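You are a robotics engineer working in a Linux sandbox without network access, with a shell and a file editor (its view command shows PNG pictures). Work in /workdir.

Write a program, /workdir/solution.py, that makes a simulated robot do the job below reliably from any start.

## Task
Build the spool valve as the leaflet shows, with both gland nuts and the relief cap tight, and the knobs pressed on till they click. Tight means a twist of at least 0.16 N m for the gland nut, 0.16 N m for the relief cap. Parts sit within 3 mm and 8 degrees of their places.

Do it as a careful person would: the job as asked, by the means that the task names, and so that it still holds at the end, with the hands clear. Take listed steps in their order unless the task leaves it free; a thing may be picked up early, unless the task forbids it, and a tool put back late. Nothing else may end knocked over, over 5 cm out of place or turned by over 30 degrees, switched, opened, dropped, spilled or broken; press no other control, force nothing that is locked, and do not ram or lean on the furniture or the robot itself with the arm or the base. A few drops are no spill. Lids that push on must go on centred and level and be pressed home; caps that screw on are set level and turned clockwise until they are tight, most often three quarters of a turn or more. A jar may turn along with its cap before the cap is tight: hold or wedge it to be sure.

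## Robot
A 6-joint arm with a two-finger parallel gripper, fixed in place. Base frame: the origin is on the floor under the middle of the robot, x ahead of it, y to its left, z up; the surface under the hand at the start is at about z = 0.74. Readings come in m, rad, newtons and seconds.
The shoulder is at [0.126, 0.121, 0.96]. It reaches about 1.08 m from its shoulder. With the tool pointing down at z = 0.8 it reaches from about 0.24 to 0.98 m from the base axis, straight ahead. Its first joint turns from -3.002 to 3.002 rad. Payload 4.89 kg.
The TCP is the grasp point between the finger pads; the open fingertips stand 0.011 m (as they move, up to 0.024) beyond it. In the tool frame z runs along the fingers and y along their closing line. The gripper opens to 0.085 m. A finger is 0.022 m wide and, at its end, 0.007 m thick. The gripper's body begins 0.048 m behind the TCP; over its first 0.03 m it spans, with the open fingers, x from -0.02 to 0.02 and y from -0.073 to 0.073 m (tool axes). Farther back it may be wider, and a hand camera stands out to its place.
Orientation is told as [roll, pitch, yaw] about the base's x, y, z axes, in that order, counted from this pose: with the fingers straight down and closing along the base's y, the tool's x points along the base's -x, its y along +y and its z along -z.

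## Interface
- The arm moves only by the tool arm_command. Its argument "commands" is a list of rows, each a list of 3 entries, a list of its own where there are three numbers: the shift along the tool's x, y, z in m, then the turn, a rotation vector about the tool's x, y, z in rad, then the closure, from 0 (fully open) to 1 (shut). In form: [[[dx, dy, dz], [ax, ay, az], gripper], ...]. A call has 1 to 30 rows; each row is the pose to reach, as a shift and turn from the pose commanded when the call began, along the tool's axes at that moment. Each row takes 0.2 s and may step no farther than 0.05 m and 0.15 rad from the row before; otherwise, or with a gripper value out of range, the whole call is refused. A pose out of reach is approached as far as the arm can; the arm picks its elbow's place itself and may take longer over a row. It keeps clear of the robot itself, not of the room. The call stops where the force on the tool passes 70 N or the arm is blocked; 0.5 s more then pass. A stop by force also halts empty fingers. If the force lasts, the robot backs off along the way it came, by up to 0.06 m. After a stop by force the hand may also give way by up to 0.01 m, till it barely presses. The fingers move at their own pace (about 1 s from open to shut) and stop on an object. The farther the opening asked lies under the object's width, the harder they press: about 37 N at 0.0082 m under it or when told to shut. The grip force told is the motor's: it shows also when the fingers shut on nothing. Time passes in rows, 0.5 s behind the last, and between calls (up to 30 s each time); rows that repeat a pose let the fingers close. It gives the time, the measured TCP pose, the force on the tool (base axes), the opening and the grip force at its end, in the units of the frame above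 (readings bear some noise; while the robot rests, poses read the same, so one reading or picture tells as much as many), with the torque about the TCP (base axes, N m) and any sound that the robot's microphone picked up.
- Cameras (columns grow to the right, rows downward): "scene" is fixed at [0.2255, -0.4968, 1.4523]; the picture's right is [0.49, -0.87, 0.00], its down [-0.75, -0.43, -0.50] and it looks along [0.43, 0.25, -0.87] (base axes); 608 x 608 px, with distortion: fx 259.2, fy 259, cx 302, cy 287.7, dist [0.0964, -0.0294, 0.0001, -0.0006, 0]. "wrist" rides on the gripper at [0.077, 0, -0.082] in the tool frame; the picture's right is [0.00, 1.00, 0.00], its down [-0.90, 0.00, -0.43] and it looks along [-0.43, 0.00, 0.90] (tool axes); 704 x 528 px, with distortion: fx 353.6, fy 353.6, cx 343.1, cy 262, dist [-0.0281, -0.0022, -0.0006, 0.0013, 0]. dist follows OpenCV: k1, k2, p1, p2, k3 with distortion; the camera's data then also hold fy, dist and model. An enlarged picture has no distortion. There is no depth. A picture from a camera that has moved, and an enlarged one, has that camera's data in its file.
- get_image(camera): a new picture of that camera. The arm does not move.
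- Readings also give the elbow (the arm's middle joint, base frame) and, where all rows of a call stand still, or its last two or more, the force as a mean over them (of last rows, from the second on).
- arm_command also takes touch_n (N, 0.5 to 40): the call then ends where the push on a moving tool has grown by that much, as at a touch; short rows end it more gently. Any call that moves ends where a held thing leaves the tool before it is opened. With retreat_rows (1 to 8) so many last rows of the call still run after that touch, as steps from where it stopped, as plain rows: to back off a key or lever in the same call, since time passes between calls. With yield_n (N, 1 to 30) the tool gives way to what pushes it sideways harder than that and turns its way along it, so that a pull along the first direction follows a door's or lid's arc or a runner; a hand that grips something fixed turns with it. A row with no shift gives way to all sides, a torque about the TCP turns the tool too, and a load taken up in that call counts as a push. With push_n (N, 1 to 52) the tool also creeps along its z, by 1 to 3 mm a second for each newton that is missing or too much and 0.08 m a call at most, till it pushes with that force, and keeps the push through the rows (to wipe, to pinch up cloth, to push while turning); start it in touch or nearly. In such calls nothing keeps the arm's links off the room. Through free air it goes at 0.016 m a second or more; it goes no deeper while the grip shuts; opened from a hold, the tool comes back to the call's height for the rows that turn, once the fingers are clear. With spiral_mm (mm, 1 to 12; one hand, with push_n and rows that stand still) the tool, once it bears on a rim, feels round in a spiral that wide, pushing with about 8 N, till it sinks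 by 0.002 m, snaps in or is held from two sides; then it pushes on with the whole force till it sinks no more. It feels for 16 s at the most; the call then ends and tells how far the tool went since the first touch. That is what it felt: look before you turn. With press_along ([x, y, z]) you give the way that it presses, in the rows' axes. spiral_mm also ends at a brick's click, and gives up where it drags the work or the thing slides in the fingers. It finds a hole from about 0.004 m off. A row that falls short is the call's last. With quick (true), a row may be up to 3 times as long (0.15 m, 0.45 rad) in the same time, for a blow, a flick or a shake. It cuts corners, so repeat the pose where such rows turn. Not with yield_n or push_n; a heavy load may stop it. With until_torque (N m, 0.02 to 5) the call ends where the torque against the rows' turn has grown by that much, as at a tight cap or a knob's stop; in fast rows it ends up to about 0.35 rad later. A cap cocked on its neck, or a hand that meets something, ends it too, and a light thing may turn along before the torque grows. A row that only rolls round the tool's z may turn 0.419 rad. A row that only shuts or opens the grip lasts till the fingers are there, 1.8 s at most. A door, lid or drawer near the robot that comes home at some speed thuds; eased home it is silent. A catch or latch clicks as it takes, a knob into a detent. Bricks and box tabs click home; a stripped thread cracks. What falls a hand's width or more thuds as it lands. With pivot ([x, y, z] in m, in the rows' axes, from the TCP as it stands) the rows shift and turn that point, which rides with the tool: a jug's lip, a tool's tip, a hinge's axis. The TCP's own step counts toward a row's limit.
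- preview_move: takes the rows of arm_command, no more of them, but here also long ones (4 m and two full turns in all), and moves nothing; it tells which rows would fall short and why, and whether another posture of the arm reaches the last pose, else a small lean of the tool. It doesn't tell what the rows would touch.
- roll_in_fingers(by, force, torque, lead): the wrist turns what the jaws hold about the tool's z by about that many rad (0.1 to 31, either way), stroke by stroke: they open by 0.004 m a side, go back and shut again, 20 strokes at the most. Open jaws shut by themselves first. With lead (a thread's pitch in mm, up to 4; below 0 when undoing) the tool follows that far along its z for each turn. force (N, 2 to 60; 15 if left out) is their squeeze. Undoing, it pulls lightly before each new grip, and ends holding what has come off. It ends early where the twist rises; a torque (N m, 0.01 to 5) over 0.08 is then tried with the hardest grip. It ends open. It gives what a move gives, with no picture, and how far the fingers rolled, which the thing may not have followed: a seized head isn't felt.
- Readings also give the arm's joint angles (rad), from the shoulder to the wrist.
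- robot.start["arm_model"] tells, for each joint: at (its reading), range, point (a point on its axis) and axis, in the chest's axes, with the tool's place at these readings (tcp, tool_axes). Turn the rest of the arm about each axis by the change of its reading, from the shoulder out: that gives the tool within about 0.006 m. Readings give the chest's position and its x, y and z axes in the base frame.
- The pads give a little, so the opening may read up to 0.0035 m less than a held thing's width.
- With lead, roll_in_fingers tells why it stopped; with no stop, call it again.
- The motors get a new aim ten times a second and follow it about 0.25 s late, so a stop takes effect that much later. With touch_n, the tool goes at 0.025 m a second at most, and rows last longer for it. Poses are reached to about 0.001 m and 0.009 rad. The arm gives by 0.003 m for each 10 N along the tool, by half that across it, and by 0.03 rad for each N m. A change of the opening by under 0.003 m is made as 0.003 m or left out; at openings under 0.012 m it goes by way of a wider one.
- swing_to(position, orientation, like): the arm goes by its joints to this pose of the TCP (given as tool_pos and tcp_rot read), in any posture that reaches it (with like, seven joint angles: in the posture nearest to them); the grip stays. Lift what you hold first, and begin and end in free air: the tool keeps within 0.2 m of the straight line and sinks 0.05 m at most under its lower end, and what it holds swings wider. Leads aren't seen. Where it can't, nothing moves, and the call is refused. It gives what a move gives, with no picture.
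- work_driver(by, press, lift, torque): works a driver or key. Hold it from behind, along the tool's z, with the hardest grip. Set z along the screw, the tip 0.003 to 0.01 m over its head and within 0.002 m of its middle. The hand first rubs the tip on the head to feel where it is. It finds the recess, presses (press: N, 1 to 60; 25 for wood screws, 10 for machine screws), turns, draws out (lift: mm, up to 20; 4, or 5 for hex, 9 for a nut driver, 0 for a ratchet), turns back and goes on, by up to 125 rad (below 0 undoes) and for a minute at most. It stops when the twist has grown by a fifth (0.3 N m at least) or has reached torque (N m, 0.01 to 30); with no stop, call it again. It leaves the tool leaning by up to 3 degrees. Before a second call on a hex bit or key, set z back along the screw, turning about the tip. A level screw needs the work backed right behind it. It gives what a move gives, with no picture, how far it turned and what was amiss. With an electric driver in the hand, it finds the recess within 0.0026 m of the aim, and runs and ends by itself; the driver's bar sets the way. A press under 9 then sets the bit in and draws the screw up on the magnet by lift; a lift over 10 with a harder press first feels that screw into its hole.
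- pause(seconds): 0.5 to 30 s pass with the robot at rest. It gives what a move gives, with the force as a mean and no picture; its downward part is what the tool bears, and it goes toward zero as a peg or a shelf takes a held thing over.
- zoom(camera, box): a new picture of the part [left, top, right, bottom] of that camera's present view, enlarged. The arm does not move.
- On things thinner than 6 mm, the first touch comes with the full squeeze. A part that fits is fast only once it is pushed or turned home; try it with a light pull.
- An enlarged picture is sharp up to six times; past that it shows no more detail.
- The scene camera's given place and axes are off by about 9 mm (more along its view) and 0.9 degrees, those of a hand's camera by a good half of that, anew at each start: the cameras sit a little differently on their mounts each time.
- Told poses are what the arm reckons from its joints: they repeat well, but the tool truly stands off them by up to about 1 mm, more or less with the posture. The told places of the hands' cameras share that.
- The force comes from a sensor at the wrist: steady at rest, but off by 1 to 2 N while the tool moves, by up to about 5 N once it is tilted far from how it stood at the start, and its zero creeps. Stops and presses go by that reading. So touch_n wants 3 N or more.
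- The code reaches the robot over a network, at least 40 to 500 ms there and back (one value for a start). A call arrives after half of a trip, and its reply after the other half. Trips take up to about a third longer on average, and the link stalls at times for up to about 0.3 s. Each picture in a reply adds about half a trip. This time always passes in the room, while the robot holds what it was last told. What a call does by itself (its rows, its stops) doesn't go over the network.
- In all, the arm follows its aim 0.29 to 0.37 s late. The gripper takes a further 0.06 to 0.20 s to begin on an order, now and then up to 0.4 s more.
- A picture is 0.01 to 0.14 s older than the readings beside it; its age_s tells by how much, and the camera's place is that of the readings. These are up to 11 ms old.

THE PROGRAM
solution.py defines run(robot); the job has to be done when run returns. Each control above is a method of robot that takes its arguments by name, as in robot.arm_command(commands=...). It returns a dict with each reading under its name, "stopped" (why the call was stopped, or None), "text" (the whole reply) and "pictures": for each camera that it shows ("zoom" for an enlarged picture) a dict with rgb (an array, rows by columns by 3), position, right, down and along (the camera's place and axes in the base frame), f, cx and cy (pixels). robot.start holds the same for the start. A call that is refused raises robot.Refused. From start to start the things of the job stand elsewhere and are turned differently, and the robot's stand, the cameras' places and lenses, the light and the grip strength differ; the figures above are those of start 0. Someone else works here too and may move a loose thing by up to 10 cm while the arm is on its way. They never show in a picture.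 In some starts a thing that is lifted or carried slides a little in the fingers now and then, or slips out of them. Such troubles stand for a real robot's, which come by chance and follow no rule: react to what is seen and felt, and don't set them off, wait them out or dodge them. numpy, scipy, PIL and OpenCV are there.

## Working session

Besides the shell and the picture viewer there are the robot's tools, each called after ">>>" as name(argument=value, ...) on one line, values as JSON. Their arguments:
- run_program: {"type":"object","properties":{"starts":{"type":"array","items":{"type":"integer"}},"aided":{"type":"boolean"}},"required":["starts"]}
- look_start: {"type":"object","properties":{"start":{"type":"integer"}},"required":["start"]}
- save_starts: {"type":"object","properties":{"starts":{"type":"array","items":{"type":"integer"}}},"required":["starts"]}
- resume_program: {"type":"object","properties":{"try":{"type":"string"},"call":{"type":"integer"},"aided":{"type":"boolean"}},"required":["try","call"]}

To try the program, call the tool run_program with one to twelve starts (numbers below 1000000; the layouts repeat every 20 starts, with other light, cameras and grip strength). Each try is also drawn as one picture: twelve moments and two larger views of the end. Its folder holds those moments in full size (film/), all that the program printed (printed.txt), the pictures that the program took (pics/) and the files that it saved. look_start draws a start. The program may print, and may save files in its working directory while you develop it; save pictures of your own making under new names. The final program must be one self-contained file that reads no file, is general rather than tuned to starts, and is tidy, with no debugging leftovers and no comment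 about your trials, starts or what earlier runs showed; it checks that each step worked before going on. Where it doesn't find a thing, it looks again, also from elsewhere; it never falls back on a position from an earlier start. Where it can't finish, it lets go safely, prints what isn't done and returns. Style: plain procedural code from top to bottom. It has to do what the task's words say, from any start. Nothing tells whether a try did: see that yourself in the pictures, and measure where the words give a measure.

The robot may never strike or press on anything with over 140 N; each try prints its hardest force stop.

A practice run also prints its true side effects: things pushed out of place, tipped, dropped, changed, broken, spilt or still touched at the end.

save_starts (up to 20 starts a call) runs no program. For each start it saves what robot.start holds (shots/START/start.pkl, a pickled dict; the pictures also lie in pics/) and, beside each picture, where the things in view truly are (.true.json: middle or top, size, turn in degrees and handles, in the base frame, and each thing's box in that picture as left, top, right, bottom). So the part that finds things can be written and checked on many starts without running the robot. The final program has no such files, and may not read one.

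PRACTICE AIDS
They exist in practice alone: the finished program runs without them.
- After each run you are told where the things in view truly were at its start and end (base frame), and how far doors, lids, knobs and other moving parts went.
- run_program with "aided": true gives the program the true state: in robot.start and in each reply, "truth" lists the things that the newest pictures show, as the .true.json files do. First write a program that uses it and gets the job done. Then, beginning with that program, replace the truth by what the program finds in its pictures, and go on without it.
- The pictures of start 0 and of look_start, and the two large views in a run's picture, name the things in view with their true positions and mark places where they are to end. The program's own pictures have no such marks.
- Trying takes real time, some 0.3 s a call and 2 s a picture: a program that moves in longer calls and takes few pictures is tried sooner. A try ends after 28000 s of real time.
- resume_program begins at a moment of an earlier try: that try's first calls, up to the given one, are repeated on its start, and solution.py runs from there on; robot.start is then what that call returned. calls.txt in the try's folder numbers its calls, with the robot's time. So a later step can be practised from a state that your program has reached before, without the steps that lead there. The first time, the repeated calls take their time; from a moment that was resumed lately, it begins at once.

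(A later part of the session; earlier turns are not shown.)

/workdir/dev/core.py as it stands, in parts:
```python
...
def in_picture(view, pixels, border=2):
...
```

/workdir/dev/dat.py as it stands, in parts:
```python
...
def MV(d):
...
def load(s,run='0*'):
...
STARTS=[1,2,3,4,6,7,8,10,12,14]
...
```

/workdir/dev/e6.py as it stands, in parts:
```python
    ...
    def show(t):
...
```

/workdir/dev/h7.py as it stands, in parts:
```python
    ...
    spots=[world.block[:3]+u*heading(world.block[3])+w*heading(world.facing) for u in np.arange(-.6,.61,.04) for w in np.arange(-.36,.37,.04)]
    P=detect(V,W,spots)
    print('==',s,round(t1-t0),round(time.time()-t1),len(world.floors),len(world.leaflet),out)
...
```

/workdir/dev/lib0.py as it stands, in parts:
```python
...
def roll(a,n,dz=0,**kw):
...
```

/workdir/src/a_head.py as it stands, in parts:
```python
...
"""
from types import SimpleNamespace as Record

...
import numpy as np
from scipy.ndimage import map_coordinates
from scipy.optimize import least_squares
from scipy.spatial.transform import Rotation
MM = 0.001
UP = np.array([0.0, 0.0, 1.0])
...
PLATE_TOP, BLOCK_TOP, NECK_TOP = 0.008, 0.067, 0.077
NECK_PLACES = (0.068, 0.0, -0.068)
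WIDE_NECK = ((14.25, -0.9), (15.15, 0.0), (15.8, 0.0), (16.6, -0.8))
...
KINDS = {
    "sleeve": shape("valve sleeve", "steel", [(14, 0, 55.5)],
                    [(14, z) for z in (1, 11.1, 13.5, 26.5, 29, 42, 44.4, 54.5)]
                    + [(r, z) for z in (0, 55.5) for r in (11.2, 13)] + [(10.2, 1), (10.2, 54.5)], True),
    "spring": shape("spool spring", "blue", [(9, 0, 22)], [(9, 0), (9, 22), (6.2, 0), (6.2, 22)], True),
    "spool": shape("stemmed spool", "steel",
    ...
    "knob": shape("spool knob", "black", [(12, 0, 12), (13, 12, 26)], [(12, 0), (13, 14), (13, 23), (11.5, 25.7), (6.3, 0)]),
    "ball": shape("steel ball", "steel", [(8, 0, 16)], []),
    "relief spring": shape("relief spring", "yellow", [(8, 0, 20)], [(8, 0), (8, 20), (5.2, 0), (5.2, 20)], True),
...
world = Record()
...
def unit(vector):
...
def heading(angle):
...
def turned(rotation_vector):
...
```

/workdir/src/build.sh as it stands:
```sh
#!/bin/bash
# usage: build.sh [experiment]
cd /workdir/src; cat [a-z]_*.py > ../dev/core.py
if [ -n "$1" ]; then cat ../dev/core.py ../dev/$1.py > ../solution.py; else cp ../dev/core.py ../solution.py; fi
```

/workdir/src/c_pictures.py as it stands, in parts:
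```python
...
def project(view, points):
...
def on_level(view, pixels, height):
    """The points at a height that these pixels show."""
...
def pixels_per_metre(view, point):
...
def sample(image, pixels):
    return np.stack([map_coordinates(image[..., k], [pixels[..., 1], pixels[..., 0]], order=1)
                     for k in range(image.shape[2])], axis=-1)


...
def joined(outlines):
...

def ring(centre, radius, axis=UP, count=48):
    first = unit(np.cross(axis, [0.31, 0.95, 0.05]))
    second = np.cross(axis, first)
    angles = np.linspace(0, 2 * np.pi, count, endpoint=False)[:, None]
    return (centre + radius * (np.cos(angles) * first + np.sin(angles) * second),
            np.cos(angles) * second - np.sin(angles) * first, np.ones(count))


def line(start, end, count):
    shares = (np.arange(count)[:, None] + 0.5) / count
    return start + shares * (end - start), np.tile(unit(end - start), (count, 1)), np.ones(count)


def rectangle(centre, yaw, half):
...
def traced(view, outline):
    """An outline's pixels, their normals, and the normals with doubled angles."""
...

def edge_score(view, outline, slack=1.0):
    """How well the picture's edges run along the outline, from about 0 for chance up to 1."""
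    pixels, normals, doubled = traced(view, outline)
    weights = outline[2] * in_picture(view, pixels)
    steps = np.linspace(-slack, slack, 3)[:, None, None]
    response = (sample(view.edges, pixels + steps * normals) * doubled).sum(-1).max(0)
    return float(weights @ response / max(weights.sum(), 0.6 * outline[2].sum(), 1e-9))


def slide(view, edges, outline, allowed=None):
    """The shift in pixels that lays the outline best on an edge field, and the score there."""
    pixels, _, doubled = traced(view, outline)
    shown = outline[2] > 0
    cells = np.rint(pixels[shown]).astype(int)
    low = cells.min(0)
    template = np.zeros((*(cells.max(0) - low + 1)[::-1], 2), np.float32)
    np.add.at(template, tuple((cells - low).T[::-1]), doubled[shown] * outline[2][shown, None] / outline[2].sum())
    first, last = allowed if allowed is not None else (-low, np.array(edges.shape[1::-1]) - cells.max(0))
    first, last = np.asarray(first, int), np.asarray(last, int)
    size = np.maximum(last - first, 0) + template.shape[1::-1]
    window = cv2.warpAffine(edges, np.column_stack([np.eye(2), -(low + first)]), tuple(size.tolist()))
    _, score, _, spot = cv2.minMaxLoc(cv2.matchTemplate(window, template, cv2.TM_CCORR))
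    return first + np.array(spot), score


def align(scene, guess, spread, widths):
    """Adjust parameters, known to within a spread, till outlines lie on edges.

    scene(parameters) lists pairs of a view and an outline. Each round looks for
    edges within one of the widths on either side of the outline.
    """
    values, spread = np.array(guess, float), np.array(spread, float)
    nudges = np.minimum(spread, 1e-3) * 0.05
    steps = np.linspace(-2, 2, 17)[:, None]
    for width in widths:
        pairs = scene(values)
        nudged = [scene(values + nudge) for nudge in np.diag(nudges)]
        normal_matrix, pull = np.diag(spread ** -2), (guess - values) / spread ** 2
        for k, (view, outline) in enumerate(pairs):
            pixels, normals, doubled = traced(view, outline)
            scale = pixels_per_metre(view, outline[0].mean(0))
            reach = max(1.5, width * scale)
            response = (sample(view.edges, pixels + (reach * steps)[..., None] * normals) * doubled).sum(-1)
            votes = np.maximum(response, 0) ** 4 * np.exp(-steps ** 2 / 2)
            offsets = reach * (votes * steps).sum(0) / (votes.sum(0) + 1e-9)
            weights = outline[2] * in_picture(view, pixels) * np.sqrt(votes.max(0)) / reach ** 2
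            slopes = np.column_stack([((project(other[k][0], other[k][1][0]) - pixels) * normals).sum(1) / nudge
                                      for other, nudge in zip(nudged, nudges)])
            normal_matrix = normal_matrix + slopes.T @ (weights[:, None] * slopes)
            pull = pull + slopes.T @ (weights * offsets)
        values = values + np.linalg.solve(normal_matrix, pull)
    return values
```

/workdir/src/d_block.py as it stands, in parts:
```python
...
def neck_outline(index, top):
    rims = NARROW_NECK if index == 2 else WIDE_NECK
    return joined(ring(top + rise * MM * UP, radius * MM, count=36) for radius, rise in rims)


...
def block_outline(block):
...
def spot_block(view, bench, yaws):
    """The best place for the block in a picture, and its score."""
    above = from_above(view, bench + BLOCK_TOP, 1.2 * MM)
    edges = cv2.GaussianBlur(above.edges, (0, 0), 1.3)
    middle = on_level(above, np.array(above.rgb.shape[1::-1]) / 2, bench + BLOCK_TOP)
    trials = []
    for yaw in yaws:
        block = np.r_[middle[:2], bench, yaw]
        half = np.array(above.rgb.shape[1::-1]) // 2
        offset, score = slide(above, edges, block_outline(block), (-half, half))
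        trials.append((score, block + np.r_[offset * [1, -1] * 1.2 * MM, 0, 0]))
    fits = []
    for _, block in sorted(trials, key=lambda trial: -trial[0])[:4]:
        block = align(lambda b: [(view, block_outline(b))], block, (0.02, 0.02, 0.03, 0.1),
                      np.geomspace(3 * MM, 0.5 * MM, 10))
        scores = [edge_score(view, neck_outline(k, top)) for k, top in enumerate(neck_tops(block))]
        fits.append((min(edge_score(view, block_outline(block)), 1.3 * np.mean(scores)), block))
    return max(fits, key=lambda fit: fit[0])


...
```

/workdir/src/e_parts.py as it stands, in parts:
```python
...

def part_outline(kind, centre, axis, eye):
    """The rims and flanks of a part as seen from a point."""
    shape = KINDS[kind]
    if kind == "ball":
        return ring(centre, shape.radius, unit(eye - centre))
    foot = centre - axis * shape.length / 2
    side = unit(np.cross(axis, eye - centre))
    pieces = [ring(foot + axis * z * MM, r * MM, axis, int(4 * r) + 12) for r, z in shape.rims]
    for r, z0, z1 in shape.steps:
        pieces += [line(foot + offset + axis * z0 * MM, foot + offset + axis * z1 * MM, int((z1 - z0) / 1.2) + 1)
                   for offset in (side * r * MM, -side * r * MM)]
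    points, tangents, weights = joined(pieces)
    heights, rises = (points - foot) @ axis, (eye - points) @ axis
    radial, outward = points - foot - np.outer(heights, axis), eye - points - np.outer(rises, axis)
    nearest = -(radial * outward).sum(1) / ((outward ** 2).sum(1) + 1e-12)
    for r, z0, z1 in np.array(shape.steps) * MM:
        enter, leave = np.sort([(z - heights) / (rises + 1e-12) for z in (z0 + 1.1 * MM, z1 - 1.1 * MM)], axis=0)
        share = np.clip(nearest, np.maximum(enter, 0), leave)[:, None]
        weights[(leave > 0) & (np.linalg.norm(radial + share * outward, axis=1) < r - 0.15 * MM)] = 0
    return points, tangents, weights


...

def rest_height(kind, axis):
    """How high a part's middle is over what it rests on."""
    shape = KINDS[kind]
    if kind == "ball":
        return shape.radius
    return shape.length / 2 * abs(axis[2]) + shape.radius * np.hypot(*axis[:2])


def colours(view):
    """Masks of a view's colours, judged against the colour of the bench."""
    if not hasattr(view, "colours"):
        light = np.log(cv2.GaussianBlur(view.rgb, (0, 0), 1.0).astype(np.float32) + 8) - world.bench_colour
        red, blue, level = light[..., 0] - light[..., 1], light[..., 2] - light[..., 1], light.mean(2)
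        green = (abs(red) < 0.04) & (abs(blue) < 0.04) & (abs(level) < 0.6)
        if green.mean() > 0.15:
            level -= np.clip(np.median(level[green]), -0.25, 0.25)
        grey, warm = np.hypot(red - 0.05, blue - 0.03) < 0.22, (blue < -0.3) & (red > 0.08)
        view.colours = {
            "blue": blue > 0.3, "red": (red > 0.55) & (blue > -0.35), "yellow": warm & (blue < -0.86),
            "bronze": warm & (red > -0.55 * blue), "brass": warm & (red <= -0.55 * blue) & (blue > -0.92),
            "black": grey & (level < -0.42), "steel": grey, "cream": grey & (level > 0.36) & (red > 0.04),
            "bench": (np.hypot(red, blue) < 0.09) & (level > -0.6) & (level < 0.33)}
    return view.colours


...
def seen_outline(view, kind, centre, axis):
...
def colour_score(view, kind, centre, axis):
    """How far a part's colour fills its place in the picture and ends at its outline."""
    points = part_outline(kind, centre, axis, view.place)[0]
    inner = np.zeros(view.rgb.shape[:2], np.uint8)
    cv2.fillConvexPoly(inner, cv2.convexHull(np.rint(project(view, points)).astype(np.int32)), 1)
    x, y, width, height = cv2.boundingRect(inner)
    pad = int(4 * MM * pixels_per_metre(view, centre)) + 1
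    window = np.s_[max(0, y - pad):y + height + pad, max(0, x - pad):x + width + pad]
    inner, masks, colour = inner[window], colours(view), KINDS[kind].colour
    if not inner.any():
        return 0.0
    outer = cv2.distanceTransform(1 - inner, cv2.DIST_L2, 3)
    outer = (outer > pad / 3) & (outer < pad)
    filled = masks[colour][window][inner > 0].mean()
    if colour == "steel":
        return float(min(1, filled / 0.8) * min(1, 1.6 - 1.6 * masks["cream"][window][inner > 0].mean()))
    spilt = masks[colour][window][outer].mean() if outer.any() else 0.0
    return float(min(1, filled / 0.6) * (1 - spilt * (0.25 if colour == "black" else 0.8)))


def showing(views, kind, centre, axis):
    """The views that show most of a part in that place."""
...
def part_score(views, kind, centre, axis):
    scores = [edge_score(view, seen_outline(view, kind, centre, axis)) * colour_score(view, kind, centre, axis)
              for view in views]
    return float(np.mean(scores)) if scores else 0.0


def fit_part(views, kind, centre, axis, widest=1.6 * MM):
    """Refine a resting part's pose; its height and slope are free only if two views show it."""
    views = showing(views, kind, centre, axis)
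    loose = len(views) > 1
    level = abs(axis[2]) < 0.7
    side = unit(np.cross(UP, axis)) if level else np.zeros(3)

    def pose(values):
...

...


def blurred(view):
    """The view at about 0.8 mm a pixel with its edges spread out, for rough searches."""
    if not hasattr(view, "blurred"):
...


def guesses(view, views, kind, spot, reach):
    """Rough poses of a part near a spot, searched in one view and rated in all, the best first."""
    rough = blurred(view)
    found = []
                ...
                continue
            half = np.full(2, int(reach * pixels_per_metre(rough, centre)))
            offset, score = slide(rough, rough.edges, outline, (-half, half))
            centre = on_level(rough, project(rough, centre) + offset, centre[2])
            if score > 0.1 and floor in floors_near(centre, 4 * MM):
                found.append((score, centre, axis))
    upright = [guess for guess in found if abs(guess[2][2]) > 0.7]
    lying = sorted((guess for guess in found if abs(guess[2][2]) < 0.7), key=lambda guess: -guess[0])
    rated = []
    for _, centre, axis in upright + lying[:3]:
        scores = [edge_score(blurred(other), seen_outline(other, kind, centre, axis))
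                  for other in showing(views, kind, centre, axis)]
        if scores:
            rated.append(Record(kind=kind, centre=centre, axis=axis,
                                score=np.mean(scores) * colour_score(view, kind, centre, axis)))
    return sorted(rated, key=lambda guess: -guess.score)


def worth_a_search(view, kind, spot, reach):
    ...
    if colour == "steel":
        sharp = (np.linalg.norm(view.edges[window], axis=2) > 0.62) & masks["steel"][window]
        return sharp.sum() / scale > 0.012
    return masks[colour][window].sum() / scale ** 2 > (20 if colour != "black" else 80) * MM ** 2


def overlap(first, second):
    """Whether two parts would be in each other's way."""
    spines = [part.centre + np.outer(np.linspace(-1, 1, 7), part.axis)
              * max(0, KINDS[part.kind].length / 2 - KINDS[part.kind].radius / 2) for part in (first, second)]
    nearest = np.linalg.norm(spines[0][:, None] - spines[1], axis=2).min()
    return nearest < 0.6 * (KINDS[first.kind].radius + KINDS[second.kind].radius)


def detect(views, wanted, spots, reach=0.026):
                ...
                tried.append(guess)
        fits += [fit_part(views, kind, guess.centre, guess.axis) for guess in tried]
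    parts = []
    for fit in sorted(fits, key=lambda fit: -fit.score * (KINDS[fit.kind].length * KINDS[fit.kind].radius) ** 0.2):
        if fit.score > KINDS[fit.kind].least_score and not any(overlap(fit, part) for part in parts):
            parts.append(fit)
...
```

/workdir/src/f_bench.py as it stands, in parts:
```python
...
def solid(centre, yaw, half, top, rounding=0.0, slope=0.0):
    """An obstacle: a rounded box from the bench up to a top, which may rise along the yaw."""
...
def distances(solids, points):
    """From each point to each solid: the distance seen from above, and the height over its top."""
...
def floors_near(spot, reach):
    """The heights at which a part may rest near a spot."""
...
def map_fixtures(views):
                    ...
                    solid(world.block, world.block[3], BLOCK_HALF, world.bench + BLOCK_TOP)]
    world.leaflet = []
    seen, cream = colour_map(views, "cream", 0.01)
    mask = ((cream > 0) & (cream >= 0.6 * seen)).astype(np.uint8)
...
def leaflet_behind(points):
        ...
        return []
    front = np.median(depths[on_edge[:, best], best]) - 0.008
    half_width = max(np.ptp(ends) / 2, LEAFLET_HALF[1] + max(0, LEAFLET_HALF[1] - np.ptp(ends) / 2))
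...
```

```bash
cd /workdir/src; python3 - <<'E'
s=open('e_parts.py').read()
a=s.index('def part_outline');b=s.index('def rest_height')
s=s[:a]+'''@lru_cache(maxsize=None)
def own_outline(kind):
    """A part's rims and flanks about its middle, with z along its axis and y toward the eye."""
    shape = KINDS[kind]
    pieces = [ring(z * MM * UP, r * MM, int(4 * r) + 12) for r, z in shape.rims]
    pieces += [line(np.array([x, 0, z0]) * MM, np.array([x, 0, z1]) * MM, int((z1 - z0) / 1.2) + 1)
               for r, z0, z1 in shape.steps for x in (r, -r) if kind != "ball"]
    points, tangents, _ = joined(pieces)
    return points - shape.length / 2 * UP, tangents


def part_outline(kind, centre, axis, eye):
    """A part's outline as seen from a point."""
    points, tangents = own_outline(kind)
    sight = eye - centre
    if kind == "ball":
        axis = unit(sight + [1e-5, 0, 0])
    front = unit(sight - axis * (sight @ axis))
    frame = np.array([front[[1, 2, 0]] * axis[[2, 0, 1]] - front[[2, 0, 1]] * axis[[1, 2, 0]], front, axis])
    rays = frame @ sight - points
    radius, low, high = (np.array(KINDS[kind].steps).T * MM)[..., None]
    ends = [(z - KINDS[kind].length / 2 - points[:, 2]) / (rays[:, 2] + 1e-12) for z in (low + 1.1 * MM, high - 1.1 * MM)]
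    enter, leave = np.minimum(*ends), np.maximum(*ends)
    nearest = -(points[:, :2] * rays[:, :2]).sum(1) / ((rays[:, :2] ** 2).sum(1) + 1e-12)
    share = np.clip(nearest, np.maximum(enter, 0), leave)
    inside = np.hypot(points[:, 0] + share * rays[:, 0], points[:, 1] + share * rays[:, 1]) < radius - 0.15 * MM
    hidden = (inside & (leave > 0)).any(0) & (kind != "ball")
    return centre + points @ frame, tangents @ frame, 1.0 - hidden


def postures(kind):
    """The ways in which a part can rest, as directions of its axis from foot to top."""
    if kind == "ball":
        return [UP]
    count = int(KINDS[kind].length / 0.0035) + 4
    lying = [heading(angle) for angle in np.arange(count) * np.pi / count if kind != "nut"]
    if KINDS[kind].reversible:
        return [UP] + lying
    return [UP] + lying + [-axis for axis in lying] + ([] if kind == "spool" else [-UP])


def spine(part):
    """Points along a part's axis; seen from above, the part reaches its radius beyond them."""
    shape = KINDS[part.kind]
    return part.centre + np.outer(np.linspace(-1, 1, 7), part.axis) * max(0, shape.length / 2 - shape.radius * 0.8)


'''+s[b:]
a=s.index('def fit_part');b=s.index('def blurred')
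s=s[:a]+'''def fit_part(views, part, widest=1.6 * MM):
    """Refine where a part rests on its floor, and score it."""
    views = showing(views, part.kind, part.centre, part.axis)

    def pose(values):
        return part.kind, np.r_[values[:2], part.centre[2]], turned(values[2] * UP) @ part.axis

    kind, centre, axis = pose(align(lambda v: [(view, seen_outline(view, *pose(v))) for view in views],
                                    np.r_[part.centre[:2], 0], (0.01, 0.01, 0.2), np.geomspace(widest, 0.3 * MM, 7)))
    return Record(kind=kind, centre=centre, axis=axis, score=part_score(views, kind, centre, axis))


def can_rest(part):
    """Whether the part has a floor under it and is in the way of nothing fixed."""
    foot = part.centre[2] - rest_height(part.kind, part.axis)
    beside, over = distances(world.floors + world.studs + world.leaflet, np.c_[spine(part)[:, :2], np.full(7, foot)])
    clash = (over < -3 * MM) & (beside < 0.8 * KINDS[part.kind].radius - 2 * MM)
    carried = ((abs(over[3]) < 2 * MM) & (beside[3] < 2 * MM))[:len(world.floors)].any()
    return not clash.any() and (carried or foot < world.bench + 2 * MM)


'''+s[b:]
s=s.replace('''            offset, score = slide(rough, rough.edges, outline, (-half, half))
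            centre = on_level(rough, project(rough, centre) + offset, centre[2])
            if score > 0.1 and floor in floors_near(centre, 4 * MM):
                found.append((score, centre, axis))
    upright = [guess for guess in found if abs(guess[2][2]) > 0.7]
    lying = sorted((guess for guess in found if abs(guess[2][2]) < 0.7), key=lambda guess: -guess[0])
    rated = []
    for _, centre, axis in upright + lying[:3]:
        scores = [edge_score(blurred(other), seen_outline(other, kind, centre, axis))
                  for other in showing(views, kind, centre, axis)]
        if scores:
            rated.append(Record(kind=kind, centre=centre, axis=axis,
                                score=np.mean(scores) * colour_score(view, kind, centre, axis)))
    return sorted(rated, key=lambda guess: -guess.score)
''','''            for offset, score in slide(rough, outline, half, 3 if axis[2] else 2, 0.13):
                place = on_level(rough, project(rough, centre) + offset, centre[2])
                found.append(Record(kind=kind, centre=place, axis=axis, score=score))
    found = [guess for guess in sorted(found, key=lambda guess: -guess.score) if can_rest(guess)]
    found = [guess for guess in found if guess.axis[2]] + [guess for guess in found if not guess.axis[2]][:5]
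    for guess in found:
        pose = kind, guess.centre, guess.axis
        scores = [edge_score(blurred(other), seen_outline(other, *pose)) for other in showing(views, *pose)]
        guess.score = np.mean(scores) * colour_score(view, *pose) if scores else 0.0
    return found
''').replace("searched in one view and rated in all, the best first","searched in one view and rated in all")
s=s.replace("half = np.full(2, int(reach * pixels_per_metre(rough, centre)))","half = np.full(2, reach * pixels_per_metre(rough, centre))")
s=s.replace('''        sharp = (np.linalg.norm(view.edges[window], axis=2) > 0.62) & masks["steel"][window]
''','''        other = cv2.dilate((masks["cream"][window] | ~masks["steel"][window]).astype(np.uint8), None, iterations=2)
        sharp = (np.linalg.norm(view.edges[window], axis=2) > 0.6) & (other == 0)
''').replace('''        other = cv2.dilate((masks["cream"][window] | ~masks["steel"][window]).astype(np.uint8), None, iterations=2)
''','''        other = (masks["cream"][window] | ~masks["steel"][window]).astype(np.uint8)
        other = cv2.dilate(cv2.erode(other, None, iterations=int(3 * MM * scale)), None, iterations=int(5 * MM * scale))
''')
s=s.replace('''    spines = [part.centre + np.outer(np.linspace(-1, 1, 7), part.axis)
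              * max(0, KINDS[part.kind].length / 2 - KINDS[part.kind].radius / 2) for part in (first, second)]
    nearest = np.linalg.norm(spines[0][:, None] - spines[1], axis=2).min()
''','''    nearest = np.linalg.norm(spine(first)[:, None, :2] - spine(second)[:, :2], axis=2).min()
''')
s=s.replace("fit_part(views, kind, guess.centre, guess.axis)","fit_part(views, guess)")
s=s.replace("if fit.score > KINDS[fit.kind].least_score and not","if fit.score > KINDS[fit.kind].least_score and can_rest(fit) and not")
open('e_parts.py','w').write(s)

s=open('c_pictures.py').read()
a=s.index('def ring');b=s.index('def line')
s=s[:a]+'''def ring(centre, radius, count):
    outward = np.array([heading(angle) for angle in np.linspace(0, 2 * np.pi, count, endpoint=False)])
    return centre + radius * outward, np.cross(UP, outward), np.ones(count)


'''+s[b:]
a=s.index('def slide');b=s.index('def align')
s=s[:a]+'''def slide(view, outline, reach, count=1, least=-1.0):
    """The shifts in pixels, within a reach, that lay the outline best on the edges, with their scores."""
    shown = outline[2] > 0
    pixels, _, doubled = traced(view, [column[shown] for column in outline])
    cells, reach = np.rint(pixels).astype(int), reach.astype(int)
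    low = cells.min(0)
    template = np.zeros((*(cells.max(0) - low + 1)[::-1], 2), np.float32)
    np.add.at(template, tuple((cells - low).T[::-1]), doubled / len(cells))
    size = 2 * reach + template.shape[1::-1]
    window = cv2.warpAffine(view.edges, np.column_stack([np.eye(2), reach - low]), tuple(size.tolist()))
    scores = cv2.matchTemplate(window, template, cv2.TM_CCORR)
    peaks = []
    for _ in range(count):
        _, score, _, spot = cv2.minMaxLoc(scores)
        if score > least:
            peaks.append((spot - reach, score))
        cv2.circle(scores, spot, 12, -1.0, -1)
    return peaks


'''+s[b:]
open('c_pictures.py','w').write(s)
s=open('d_block.py').read()
s=s.replace("radius * MM, count=36)","radius * MM, 36)").replace("    edges = cv2.GaussianBlur(above.edges, (0, 0), 1.3)","    above.edges = cv2.GaussianBlur(above.edges, (0, 0), 1.3)")
s=s.replace('''        half = np.array(above.rgb.shape[1::-1]) // 2
        offset, score = slide(above, edges, block_outline(block), (-half, half))''','''        (offset, score), = slide(above, block_outline(block), np.array(above.rgb.shape[1::-1]) / 2)''')
open('d_block.py','w').write(s)
s=open('f_bench.py').read()
s=s.replace('''    world.leaflet = []
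''','''    world.studs = [solid(bolt, 0, (0, 0), world.bench + BOLT_TOP, 0.007)
                   for bolt in rectangle(world.block[:3], world.block[3], BOLT_PLACES)]
    world.studs += [solid(top, 0, (0, 0), top[2], radius) for top, radius in zip(world.necks, NECK_RADII)]
    world.studs += [solid(world.block, world.block[3], PLUGS_HALF, world.bench + PLUGS_TOP)]
    world.leaflet = []
''').replace("best]) - 0.008","best]) - 0.002")
open('f_bench.py','w').write(s)
s=open('a_head.py').read()
s=s.replace("from types","from functools import lru_cache\nfrom types").replace("NECK_PLACES = (0.068, 0.0, -0.068)","NECK_PLACES, NECK_RADII = (0.068, 0.0, -0.068), (0.017, 0.017, 0.012)\nBOLT_PLACES, BOLT_TOP = (0.1145, 0.034), 0.014\nPLUGS_HALF, PLUGS_TOP = (0.092, 0.034), 0.036")
s=s.replace("[(8, 0, 16)], [])","[(8, 0, 16)], [(8, 8)])")
open('a_head.py','w').write(s)
E
./build.sh; cd ../dev; sed -i 's/print(.==.,s,round(t1-t0),round(time.time()-t1),len(world.floors),len(world.leaflet),out)/print("==",s,round(time.time()-t1),len(world.floors),len(world.leaflet))/; s/fp\[:6\]/fp[:5]/' h7.py
cat > ev.sh <<'E'
export OMP_NUM_THREADS=1; (python3 h7.py 1 2 3 4 6 > /tmp/a & python3 h7.py 7 8 10 12 14 > /tmp/b; wait); cat /tmp/a /tmp/b
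E
bash ev.sh
```

```text
== 1 47 4 1
 ok ball 0.47, cap 0.73, knob 0.70, knob 0.71, nut 0.71, nut 0.73, plunger 0.73, relief spring 0.76, sleeve 0.63, sleeveL 0.64, spool 0.66, spoolL 0.46, springL 0.57, springL 0.58
 FP knobL 0.48 (0.112,-0.013,0.021), ball 0.41 (0.548,0.387,0.008), ball 0.40 (0.317,0.004,0.020), knobL 0.40 (-0.112,0.014,0.021), ball 0.38 (0.252,0.065,0.020)
 MISS []
== 2 49 4 1
 ok ball 0.46, cap 0.70, knob 0.64, knob 0.69, nut 0.73, nut 0.74, plunger 0.75, relief spring 0.81, sleeveL 0.67, spool 0.60, spoolL 0.55, spring 0.76, spring 0.83
 FP knob 0.73 (0.170,-0.188,0.013), ball 0.54 (0.396,0.385,0.008), ball 0.51 (0.316,0.063,0.020), knobL 0.49 (0.113,-0.013,0.021), knobL 0.47 (-0.112,0.015,0.021)
 MISS [('valve sleeve', [0.475, 0.217, 0.768])]
== 3 47 4 1
 ok cap 0.69, knob 0.69, knob 0.72, nut 0.71, nut 0.74, plunger 0.72, sleeve 0.59, sleeveL 0.63, spool 0.63, spool 0.65, spring 0.72, spring 0.77
 FP ball 0.52 (0.318,0.061,0.020), ball 0.50 (0.030,0.199,0.008), knobL 0.45 (0.112,-0.015,0.021), knobL 0.43 (-0.115,-0.014,0.021), knobL 0.42 (-0.112,0.014,0.021)
 MISS [('steel ball', [0.841, -0.515, 0.748]), ('relief spring', [0.686, -0.452, 0.758])]
== 4 46 4 1
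 ok cap 0.68, knob 0.68, knob 0.70, nut 0.69, nut 0.73, relief spring 0.81, sleeve 0.61, sleeve 0.62, spool 0.64, spool 0.68, spring 0.74, spring 0.77
 FP ball 0.54 (0.213,0.179,0.008), ball 0.52 (0.419,0.044,0.008), ball 0.52 (0.400,0.397,0.008), ball 0.49 (-0.216,0.157,0.008), sleeveL 0.43 (0.411,0.374,0.014)
 MISS [('steel ball', [0.605, -0.63, 0.748]), ('bronze plunger', [0.61, -0.453, 0.756])]
== 6 46 6 1
 ok ball 0.48, cap 0.71, knob 0.65, knob 0.71, nut 0.72, nut 0.74, plunger 0.74, relief spring 0.80, sleeve 0.64, sleeve 0.65, spool 0.62, spool 0.64, spring 0.75, springL 0.61
 FP ball 0.50 (0.378,0.152,0.008), knobL 0.46 (-0.112,-0.016,0.021), knobL 0.46 (-0.112,0.013,0.021), knobL 0.44 (0.112,-0.014,0.021), ball 0.41 (0.316,0.006,0.020)
 MISS []
== 7 47 6 1
 ok ball 0.47, cap 0.74, knob 0.65, knob 0.73, nut 0.73, nut 0.74, plunger 0.75, relief spring 0.82, sleeve 0.62, sleeve 0.66, spool 0.64, spring 0.74, spring 0.75
 FP ball 0.46 (0.424,0.110,0.008), knobL 0.46 (-0.112,0.013,0.021), ball 0.46 (0.094,0.040,0.016), sleeveL 0.37 (-0.250,0.039,0.014), sleeveL 0.35 (-0.099,-0.025,0.081)
 MISS [('stemmed spool', [0.598, -0.468, 0.787])]
== 8 46 5 1
 ok ball 0.44, cap 0.72, knob 0.69, knob 0.69, nut 0.71, nut 0.74, plunger 0.73, relief springL 0.68, sleeve 0.66, sleeveL 0.64, spool 0.59, spool 0.69, spring 0.72, spring 0.74
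 FP ball 0.50 (0.397,0.377,0.020), knobL 0.44 (-0.112,-0.015,0.021), knobL 0.42 (0.112,-0.015,0.021), knobL 0.42 (-0.112,0.014,0.021), ball 0.34 (0.322,0.066,0.020)
 MISS []
== 10 48 5 1
 ok cap 0.71, knob 0.67, knob 0.70, nut 0.72, nut 0.72, plunger 0.73, relief springL 0.64, sleeve 0.57, sleeve 0.64, spool 0.62, spool 0.65, spring 0.71, spring 0.75
 FP knobL 0.46 (-0.112,-0.015,0.021), knobL 0.44 (-0.112,0.014,0.021), ball 0.42 (0.007,-0.076,0.008), spool 0.37 (0.117,0.012,0.047), sleeveL 0.36 (-0.239,0.040,0.014)
 MISS [('steel ball', [0.67, -0.308, 0.748])]
== 12 48 5 1
 ok ball 0.46, cap 0.70, knob 0.64, knob 0.66, nut 0.73, nut 0.73, plunger 0.76, relief spring 0.79, sleeve 0.62, sleeve 0.64, spool 0.64, spool 0.64, spring 0.75, springL 0.59
 FP ball 0.45 (0.315,0.063,0.020), ball 0.45 (0.316,0.002,0.020), knobL 0.43 (-0.112,0.014,0.021), knobL 0.43 (-0.115,-0.014,0.021), ball 0.37 (0.252,0.064,0.020)
 MISS []
== 14 47 7 1
 ok ball 0.52, cap 0.67, knob 0.68, knob 0.70, nut 0.72, nut 0.75, plunger 0.72, relief spring 0.82, sleeve 0.61, spool 0.64, spool 0.69, spring 0.74, spring 0.75
 FP spool 0.52 (-0.118,-0.017,0.047), ball 0.47 (0.146,0.194,0.008), knobL 0.46 (0.112,-0.015,0.021), knobL 0.44 (0.114,0.014,0.021), ball 0.35 (0.382,0.128,0.008)
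 MISS [('valve sleeve', [0.785, 0.056, 0.776])]
```

```bash
cd /workdir/dev; cat > h8.py <<'E'
from dat import *
rows=[]
for s in STARTS:
    D=load(s);t=[t for t in D['truth'] if t['name']=='steel ball'][0];c=np.array(t['centre']);T=[]
    for d in D['survey']+[d for d,tt in D['close'] if tt['name']=='steel ball']:
        v=MV(d);u=project(v,c)
        if in_picture(v,u,12):
            n=int(.036*pixels_per_metre(v,c)); T.append(cv2.resize(cv2.getRectSubPix(v.rgb[...,::-1].copy(),(n,n),tuple(u)),(130,130),interpolation=cv2.INTER_CUBIC))
    T=T[:6];rows.append(np.vstack(T+[T[0]*0]*(6-len(T))))
cv2.imwrite('../pics/t.png',np.hstack(rows))
E
python3 h8.py
```

```text
(no output)
```

View /workdir/pics/t.png

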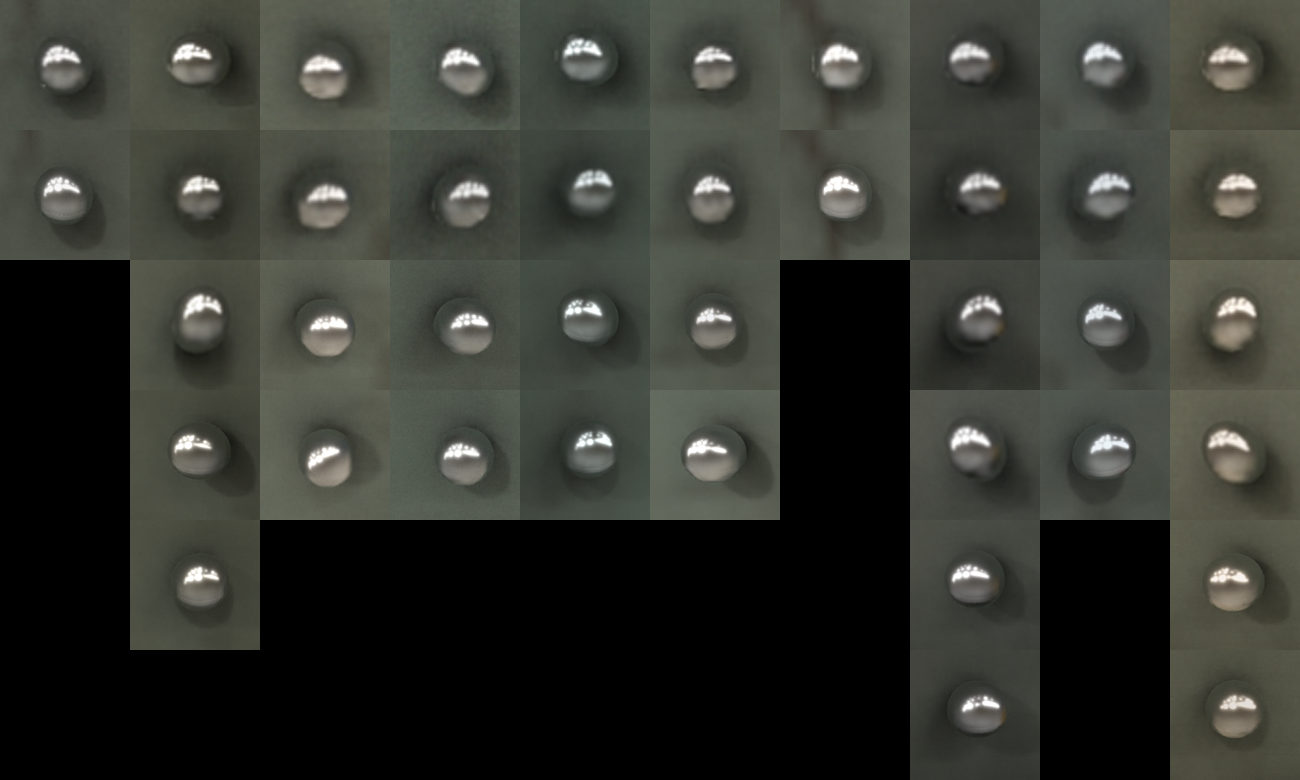

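```bash
cd /workdir/src; python3 - <<'E'
s=open('e_parts.py').read()
s=s.replace('''               for r, z0, z1 in shape.steps for x in (r, -r) if kind != "ball"]''','''               for r, z0, z1 in shape.steps for x in (r, -r)]''')
s=s.replace('''    points, tangents = own_outline(kind)
    sight = eye - centre
    if kind == "ball":
        axis = unit(sight + [1e-5, 0, 0])
''','''    sight = eye - centre
    if kind == "ball":
        return ball_outline(centre, unit(sight))
    points, tangents = own_outline(kind)
''').replace(''' & (kind != "ball")''','')
s=s.replace('''def part_outline(''','''def ball_outline(centre, sight):
    """The ball's rim and the line where it mirrors the horizon."""
    level = ring(np.zeros(3), 1.0, 40)[0]
    first = unit(np.cross(sight, [0.0, 1.0, 0.0]))
    rim, horizon = level[:, :2] @ np.array([first, np.cross(sight, first)]), unit(level + sight)
    tangents = [unit(np.roll(curve, -1, axis=0) - np.roll(curve, 1, axis=0)) for curve in (rim, horizon)]
    return centre + KINDS["ball"].radius * np.vstack([rim, horizon]), np.vstack(tangents), np.ones(80)


def part_outline(''',1)
s=s.replace('''            "bench": (np.hypot''','''            "glint": grey & (view.rgb[..., 1] > 235),
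            "bench": (np.hypot''')
s=s.replace('''    spilt = masks[colour][window][outer].mean() if outer.any() else 0.0
''','''    spilt = masks[colour][window][outer].mean() if outer.any() else 0.0
    if colour == "glint":
        busy = (np.linalg.norm(view.edges[window][outer], axis=1) > 0.7).mean() if outer.any() else 0.0
        return float(min(1, filled / 0.025) * (1 - busy) * (1 - spilt) * masks["steel"][window][inner > 0].mean())
''')
s=s.replace('''(20 if colour != "black" else 80) * MM ** 2''','''{"black": 80, "glint": 2}.get(colour, 20) * MM ** 2''')
s=s.replace("distances(world.floors + world.studs + world.leaflet, np.c_","distances(world.floors + world.studs + world.leaflet, np.c_")
s=s.replace("(beside < 0.8 * KINDS[part.kind].radius - 2 * MM)","(beside < 0.7 * KINDS[part.kind].radius - 2 * MM)")
s=s.replace("(beside[3] < 2 * MM)","(beside[3] < 4 * MM)")
open('e_parts.py','w').write(s)
s=open('f_bench.py').read()
s=s.replace('''world.bench + BOLT_TOP, 0.007)''','''world.bench + BOLT_TOP)''').replace('''    world.studs += [solid(world.block, world.block[3], PLUGS_HALF, world.bench + PLUGS_TOP)]
''','')
open('f_bench.py','w').write(s)
s=open('a_head.py').read()
s=s.replace('''"steel", [(8, 0, 16)], [(8, 8)])''','''"glint", [(8, 0, 16)], [])''')
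open('a_head.py','w').write(s)
E
./build.sh; cd ../dev; sed -i 's/print(. ok.,., ..join(sorted(ok)))/print(" ok",", ".join([o for o in sorted(ok) if float(o[-4:])<.58 or "ball" in o]))/' h7.py; bash ev.sh
```

```text
== 1 48 4 1
 ok ball 0.66, spoolL 0.46, springL 0.57
 FP ball 0.52 (0.177,0.200,0.008), spool 0.51 (0.116,-0.027,0.047), spool 0.48 (-0.118,-0.029,0.047), spool 0.48 (-0.118,0.026,0.047), spool 0.48 (0.116,0.028,0.047)
 MISS []
== 2 48 4 1
 ok ball 0.62, spoolL 0.55
 FP knob 0.73 (0.170,-0.188,0.013), knobL 0.49 (0.113,-0.013,0.021), spool 0.45 (0.116,0.024,0.047), spool 0.45 (-0.117,0.026,0.047), sleeveL 0.34 (-0.508,0.364,0.014)
 MISS [('valve sleeve', [0.475, 0.217, 0.768])]
== 3 47 4 1
 ok ball 0.57
 FP spool 0.47 (-0.117,-0.029,0.047), spool 0.47 (0.118,-0.029,0.047), spool 0.47 (-0.117,0.026,0.047), knobL 0.45 (0.112,-0.015,0.021), spool 0.45 (0.118,0.026,0.047)
 MISS [('relief spring', [0.686, -0.452, 0.758])]
== 4 45 4 1
 ok ball 0.56
 FP ball 0.60 (0.222,0.205,0.008), spool 0.46 (-0.116,0.024,0.047), sleeveL 0.43 (0.411,0.374,0.014), spool 0.43 (0.117,0.023,0.047), knobL 0.42 (-0.114,-0.015,0.021)
 MISS [('bronze plunger', [0.61, -0.453, 0.756])]
== 6 43 6 1
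 ok ball 0.62
 FP spool 0.49 (-0.116,-0.031,0.047), spool 0.47 (-0.116,0.024,0.047), spool 0.47 (0.117,0.026,0.047), knobL 0.46 (-0.112,-0.016,0.021), knobL 0.44 (0.112,-0.014,0.021)
 MISS []
== 7 47 6 1
 ok ball 0.63
 FP spool 0.46 (-0.117,0.024,0.047), spool 0.43 (0.116,0.026,0.047), sleeveL 0.37 (-0.250,0.039,0.014), sleeveL 0.35 (-0.099,-0.025,0.081), ball 0.35 (0.395,0.381,0.020)
 MISS []
== 8 46 5 1
 ok ball 0.66
 FP spool 0.49 (-0.117,0.025,0.047), spool 0.45 (0.117,-0.030,0.047), knobL 0.44 (-0.112,-0.015,0.021), spool 0.43 (0.118,0.025,0.047), knobL 0.42 (0.112,-0.015,0.021)
 MISS []
== 10 46 5 1
 ok ball 0.52, sleeve 0.57
 FP spool 0.49 (-0.117,0.026,0.047), spool 0.47 (-0.117,-0.029,0.047), knobL 0.46 (-0.112,-0.015,0.021), spool 0.37 (0.117,0.012,0.047), sleeveL 0.36 (-0.239,0.040,0.014)
 MISS []
== 12 46 5 1
 ok ball 0.30
 FP spool 0.50 (-0.116,0.026,0.047), spool 0.47 (-0.117,-0.029,0.047), knobL 0.43 (-0.115,-0.014,0.021), spool 0.43 (0.117,0.025,0.047), sleeveL 0.34 (-0.250,0.041,0.014)
 MISS []
== 14 45 7 1
 ok ball 0.64
 FP spool 0.47 (-0.117,0.025,0.047), knobL 0.46 (0.112,-0.015,0.021), spool 0.41 (0.116,0.025,0.047), spool 0.35 (-0.115,0.004,0.047), springL 0.33 (-0.467,0.405,0.009)
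 MISS []
```

```bash
cd /workdir/src; python3 - <<'E'
s=open('e_parts.py').read()
s=s.replace('''"glint": grey & (view.rgb[..., 1] > 235),''','''"glint": grey & ((view.rgb[..., 1] > 235) | (level - cv2.blur(level, (45, 45)) > 0.55)) & (level > 0.45),''')
s=s.replace('''    scores = [edge_score(view, seen_outline(view, kind, centre, axis)) * colour_score(view, kind, centre, axis)
              for view in views]
    return float(np.mean(scores)) if scores else 0.0
''','''    """How well a part in this pose explains the views; its top and its foot both have to show."""
    found, shown = np.zeros(2), np.full(2, 1e-9)
    for view in views:
        outline = seen_outline(view, kind, centre, axis)
        response, weights = edge_response(view, outline)
        upper = (outline[0] - centre) @ axis > 0
        halves = np.array([upper, ~upper]) * weights
        found += halves @ response * colour_score(view, kind, centre, axis)
        shown += halves.sum(1)
    trust = shown / (shown + 8 * len(views))
    return float(np.exp(trust @ np.log(np.maximum(found / shown, 0.02)) / max(trust.sum(), 1e-9))) if views else 0.0
''')
s=s.replace('''        scores = [edge_score(blurred(other), seen_outline(other, *pose)) for other in showing(views, *pose)]
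        guess.score = np.mean(scores) * colour_score(view, *pose) if scores else 0.0
''','''        guess.score = part_score([blurred(other) for other in showing(views, *pose)], *pose)
''')
open('e_parts.py','w').write(s)
s=open('c_pictures.py').read()
a=s.index('def edge_score');b=s.index('def slide')
s=s[:a]+'''def edge_response(view, outline):
    """How well edges run along each point of an outline (about 0 by chance, 1 at best), and its weight."""
    pixels, normals, doubled = traced(view, outline)
    response = (sample(view.edges, pixels + np.array([-1, 0, 1])[:, None, None] * normals) * doubled).sum(-1)
    return response.max(0), outline[2] * in_picture(view, pixels)


def edge_score(view, outline):
    response, weights = edge_response(view, outline)
    return float(weights @ response / max(weights.sum(), 0.6 * len(weights)))


'''+s[b:]
s=s.replace('''    return np.stack([map_coordinates(image[..., k], [pixels[..., 1], pixels[..., 0]], order=1)
                     for k in range(image.shape[2])], axis=-1)
''','''    return cv2.remap(image, np.clip(pixels, -9, 9999).astype(np.float32), None, cv2.INTER_LINEAR)
''')
open('c_pictures.py','w').write(s)
s=open('a_head.py').read()
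s=s.replace("from scipy.ndimage import map_coordinates\n","")
open('a_head.py','w').write(s)
E
./build.sh; cd ../dev; sed -i "s/    P=detect(V,W,spots)/    V+=[corrected(MV(d),world.mount) for d,b in D['cal']]\n    P=detect(V,W,spots)/" h7.py;  bash ev.sh
```

```text
== 1 53 4 1
 ok ball 0.58, sleeveL 0.49, spoolL 0.49
 FP knobL 0.44 (0.114,-0.015,0.021), knobL 0.40 (0.114,0.015,0.021), springL 0.33 (-0.457,0.387,0.009), springL 0.31 (-0.551,0.360,0.009), ball 0.26 (0.177,0.201,0.008)
 MISS []
== 2 48 4 1
 ok ball 0.58, spoolL 0.55, spring 0.55
 FP knob 0.72 (0.170,-0.188,0.013), knobL 0.49 (0.115,-0.015,0.021), springL 0.34 (-0.548,0.361,0.009), spool 0.27 (0.396,0.366,0.039), ball 0.27 (0.396,0.384,0.008)
 MISS [('valve sleeve', [0.475, 0.217, 0.768])]
== 3 43 4 1
 ok ball 0.55, relief spring 0.19, sleeve 0.57
 FP knobL 0.42 (-0.115,0.014,0.021), knobL 0.39 (0.112,-0.015,0.021), knobL 0.37 (-0.114,-0.020,0.021), knobL 0.35 (0.115,0.013,0.021), ball 0.31 (0.322,-0.079,0.008)
 MISS []
== 4 43 4 1
 ok ball 0.58, sleeve 0.54
 FP sleeve 0.62 (-0.152,-0.193,0.028), sleeveL 0.42 (0.411,0.374,0.014), ball 0.42 (0.222,0.205,0.008), knobL 0.39 (0.115,-0.015,0.021), springL 0.31 (-0.551,0.364,0.009)
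 MISS [('spool knob', [0.403, -0.334, 0.753])]
== 6 43 6 1
 ok ball 0.61, sleeve 0.56
 FP knob 0.51 (0.374,0.151,0.013), knobL 0.43 (-0.114,0.012,0.021), knobL 0.43 (0.115,-0.015,0.021), ball 0.31 (0.396,0.379,0.020), sleeve 0.30 (-0.243,0.025,0.028)
 MISS []
== 7 51 6 1
 ok ball 0.55
 FP knobL 0.39 (0.114,-0.014,0.021), knobL 0.39 (-0.114,0.012,0.021), ball 0.34 (0.395,0.381,0.020), springL 0.33 (-0.456,0.386,0.009), sleeveL 0.27 (-0.250,0.039,0.014)
 MISS []
== 8 45 5 1
 ok ball 0.53, spool 0.57
 FP knobL 0.42 (-0.115,0.014,0.021), knobL 0.42 (0.115,0.009,0.021), knobL 0.40 (-0.112,-0.015,0.021), knobL 0.39 (0.112,-0.015,0.021), sleeveL 0.35 (0.404,0.378,0.026)
 MISS []
== 10 43 5 1
 ok ball 0.52, plunger 0.53, spool 0.55
 FP knobL 0.36 (0.113,0.013,0.021), springL 0.31 (-0.550,0.360,0.009), spoolL 0.27 (0.628,0.330,0.010), spoolL 0.27 (0.635,0.267,0.010), ball 0.25 (0.549,0.353,0.008)
 MISS []
== 12 45 5 1
 ok ball 0.51
 FP knobL 0.44 (-0.115,0.014,0.021), knobL 0.38 (0.114,0.003,0.021), knobL 0.37 (-0.112,-0.004,0.021), knobL 0.36 (0.114,-0.015,0.021), springL 0.33 (-0.457,0.389,0.009)
 MISS []
== 14 45 7 1
 ok ball 0.56, sleeve 0.55
 FP knobL 0.44 (0.113,-0.001,0.021), ball 0.37 (0.146,0.194,0.008), spoolL 0.32 (-0.653,0.386,0.010), sleeveL 0.31 (-0.484,0.386,0.014), spool 0.27 (-0.635,0.062,0.040)
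 MISS []
```

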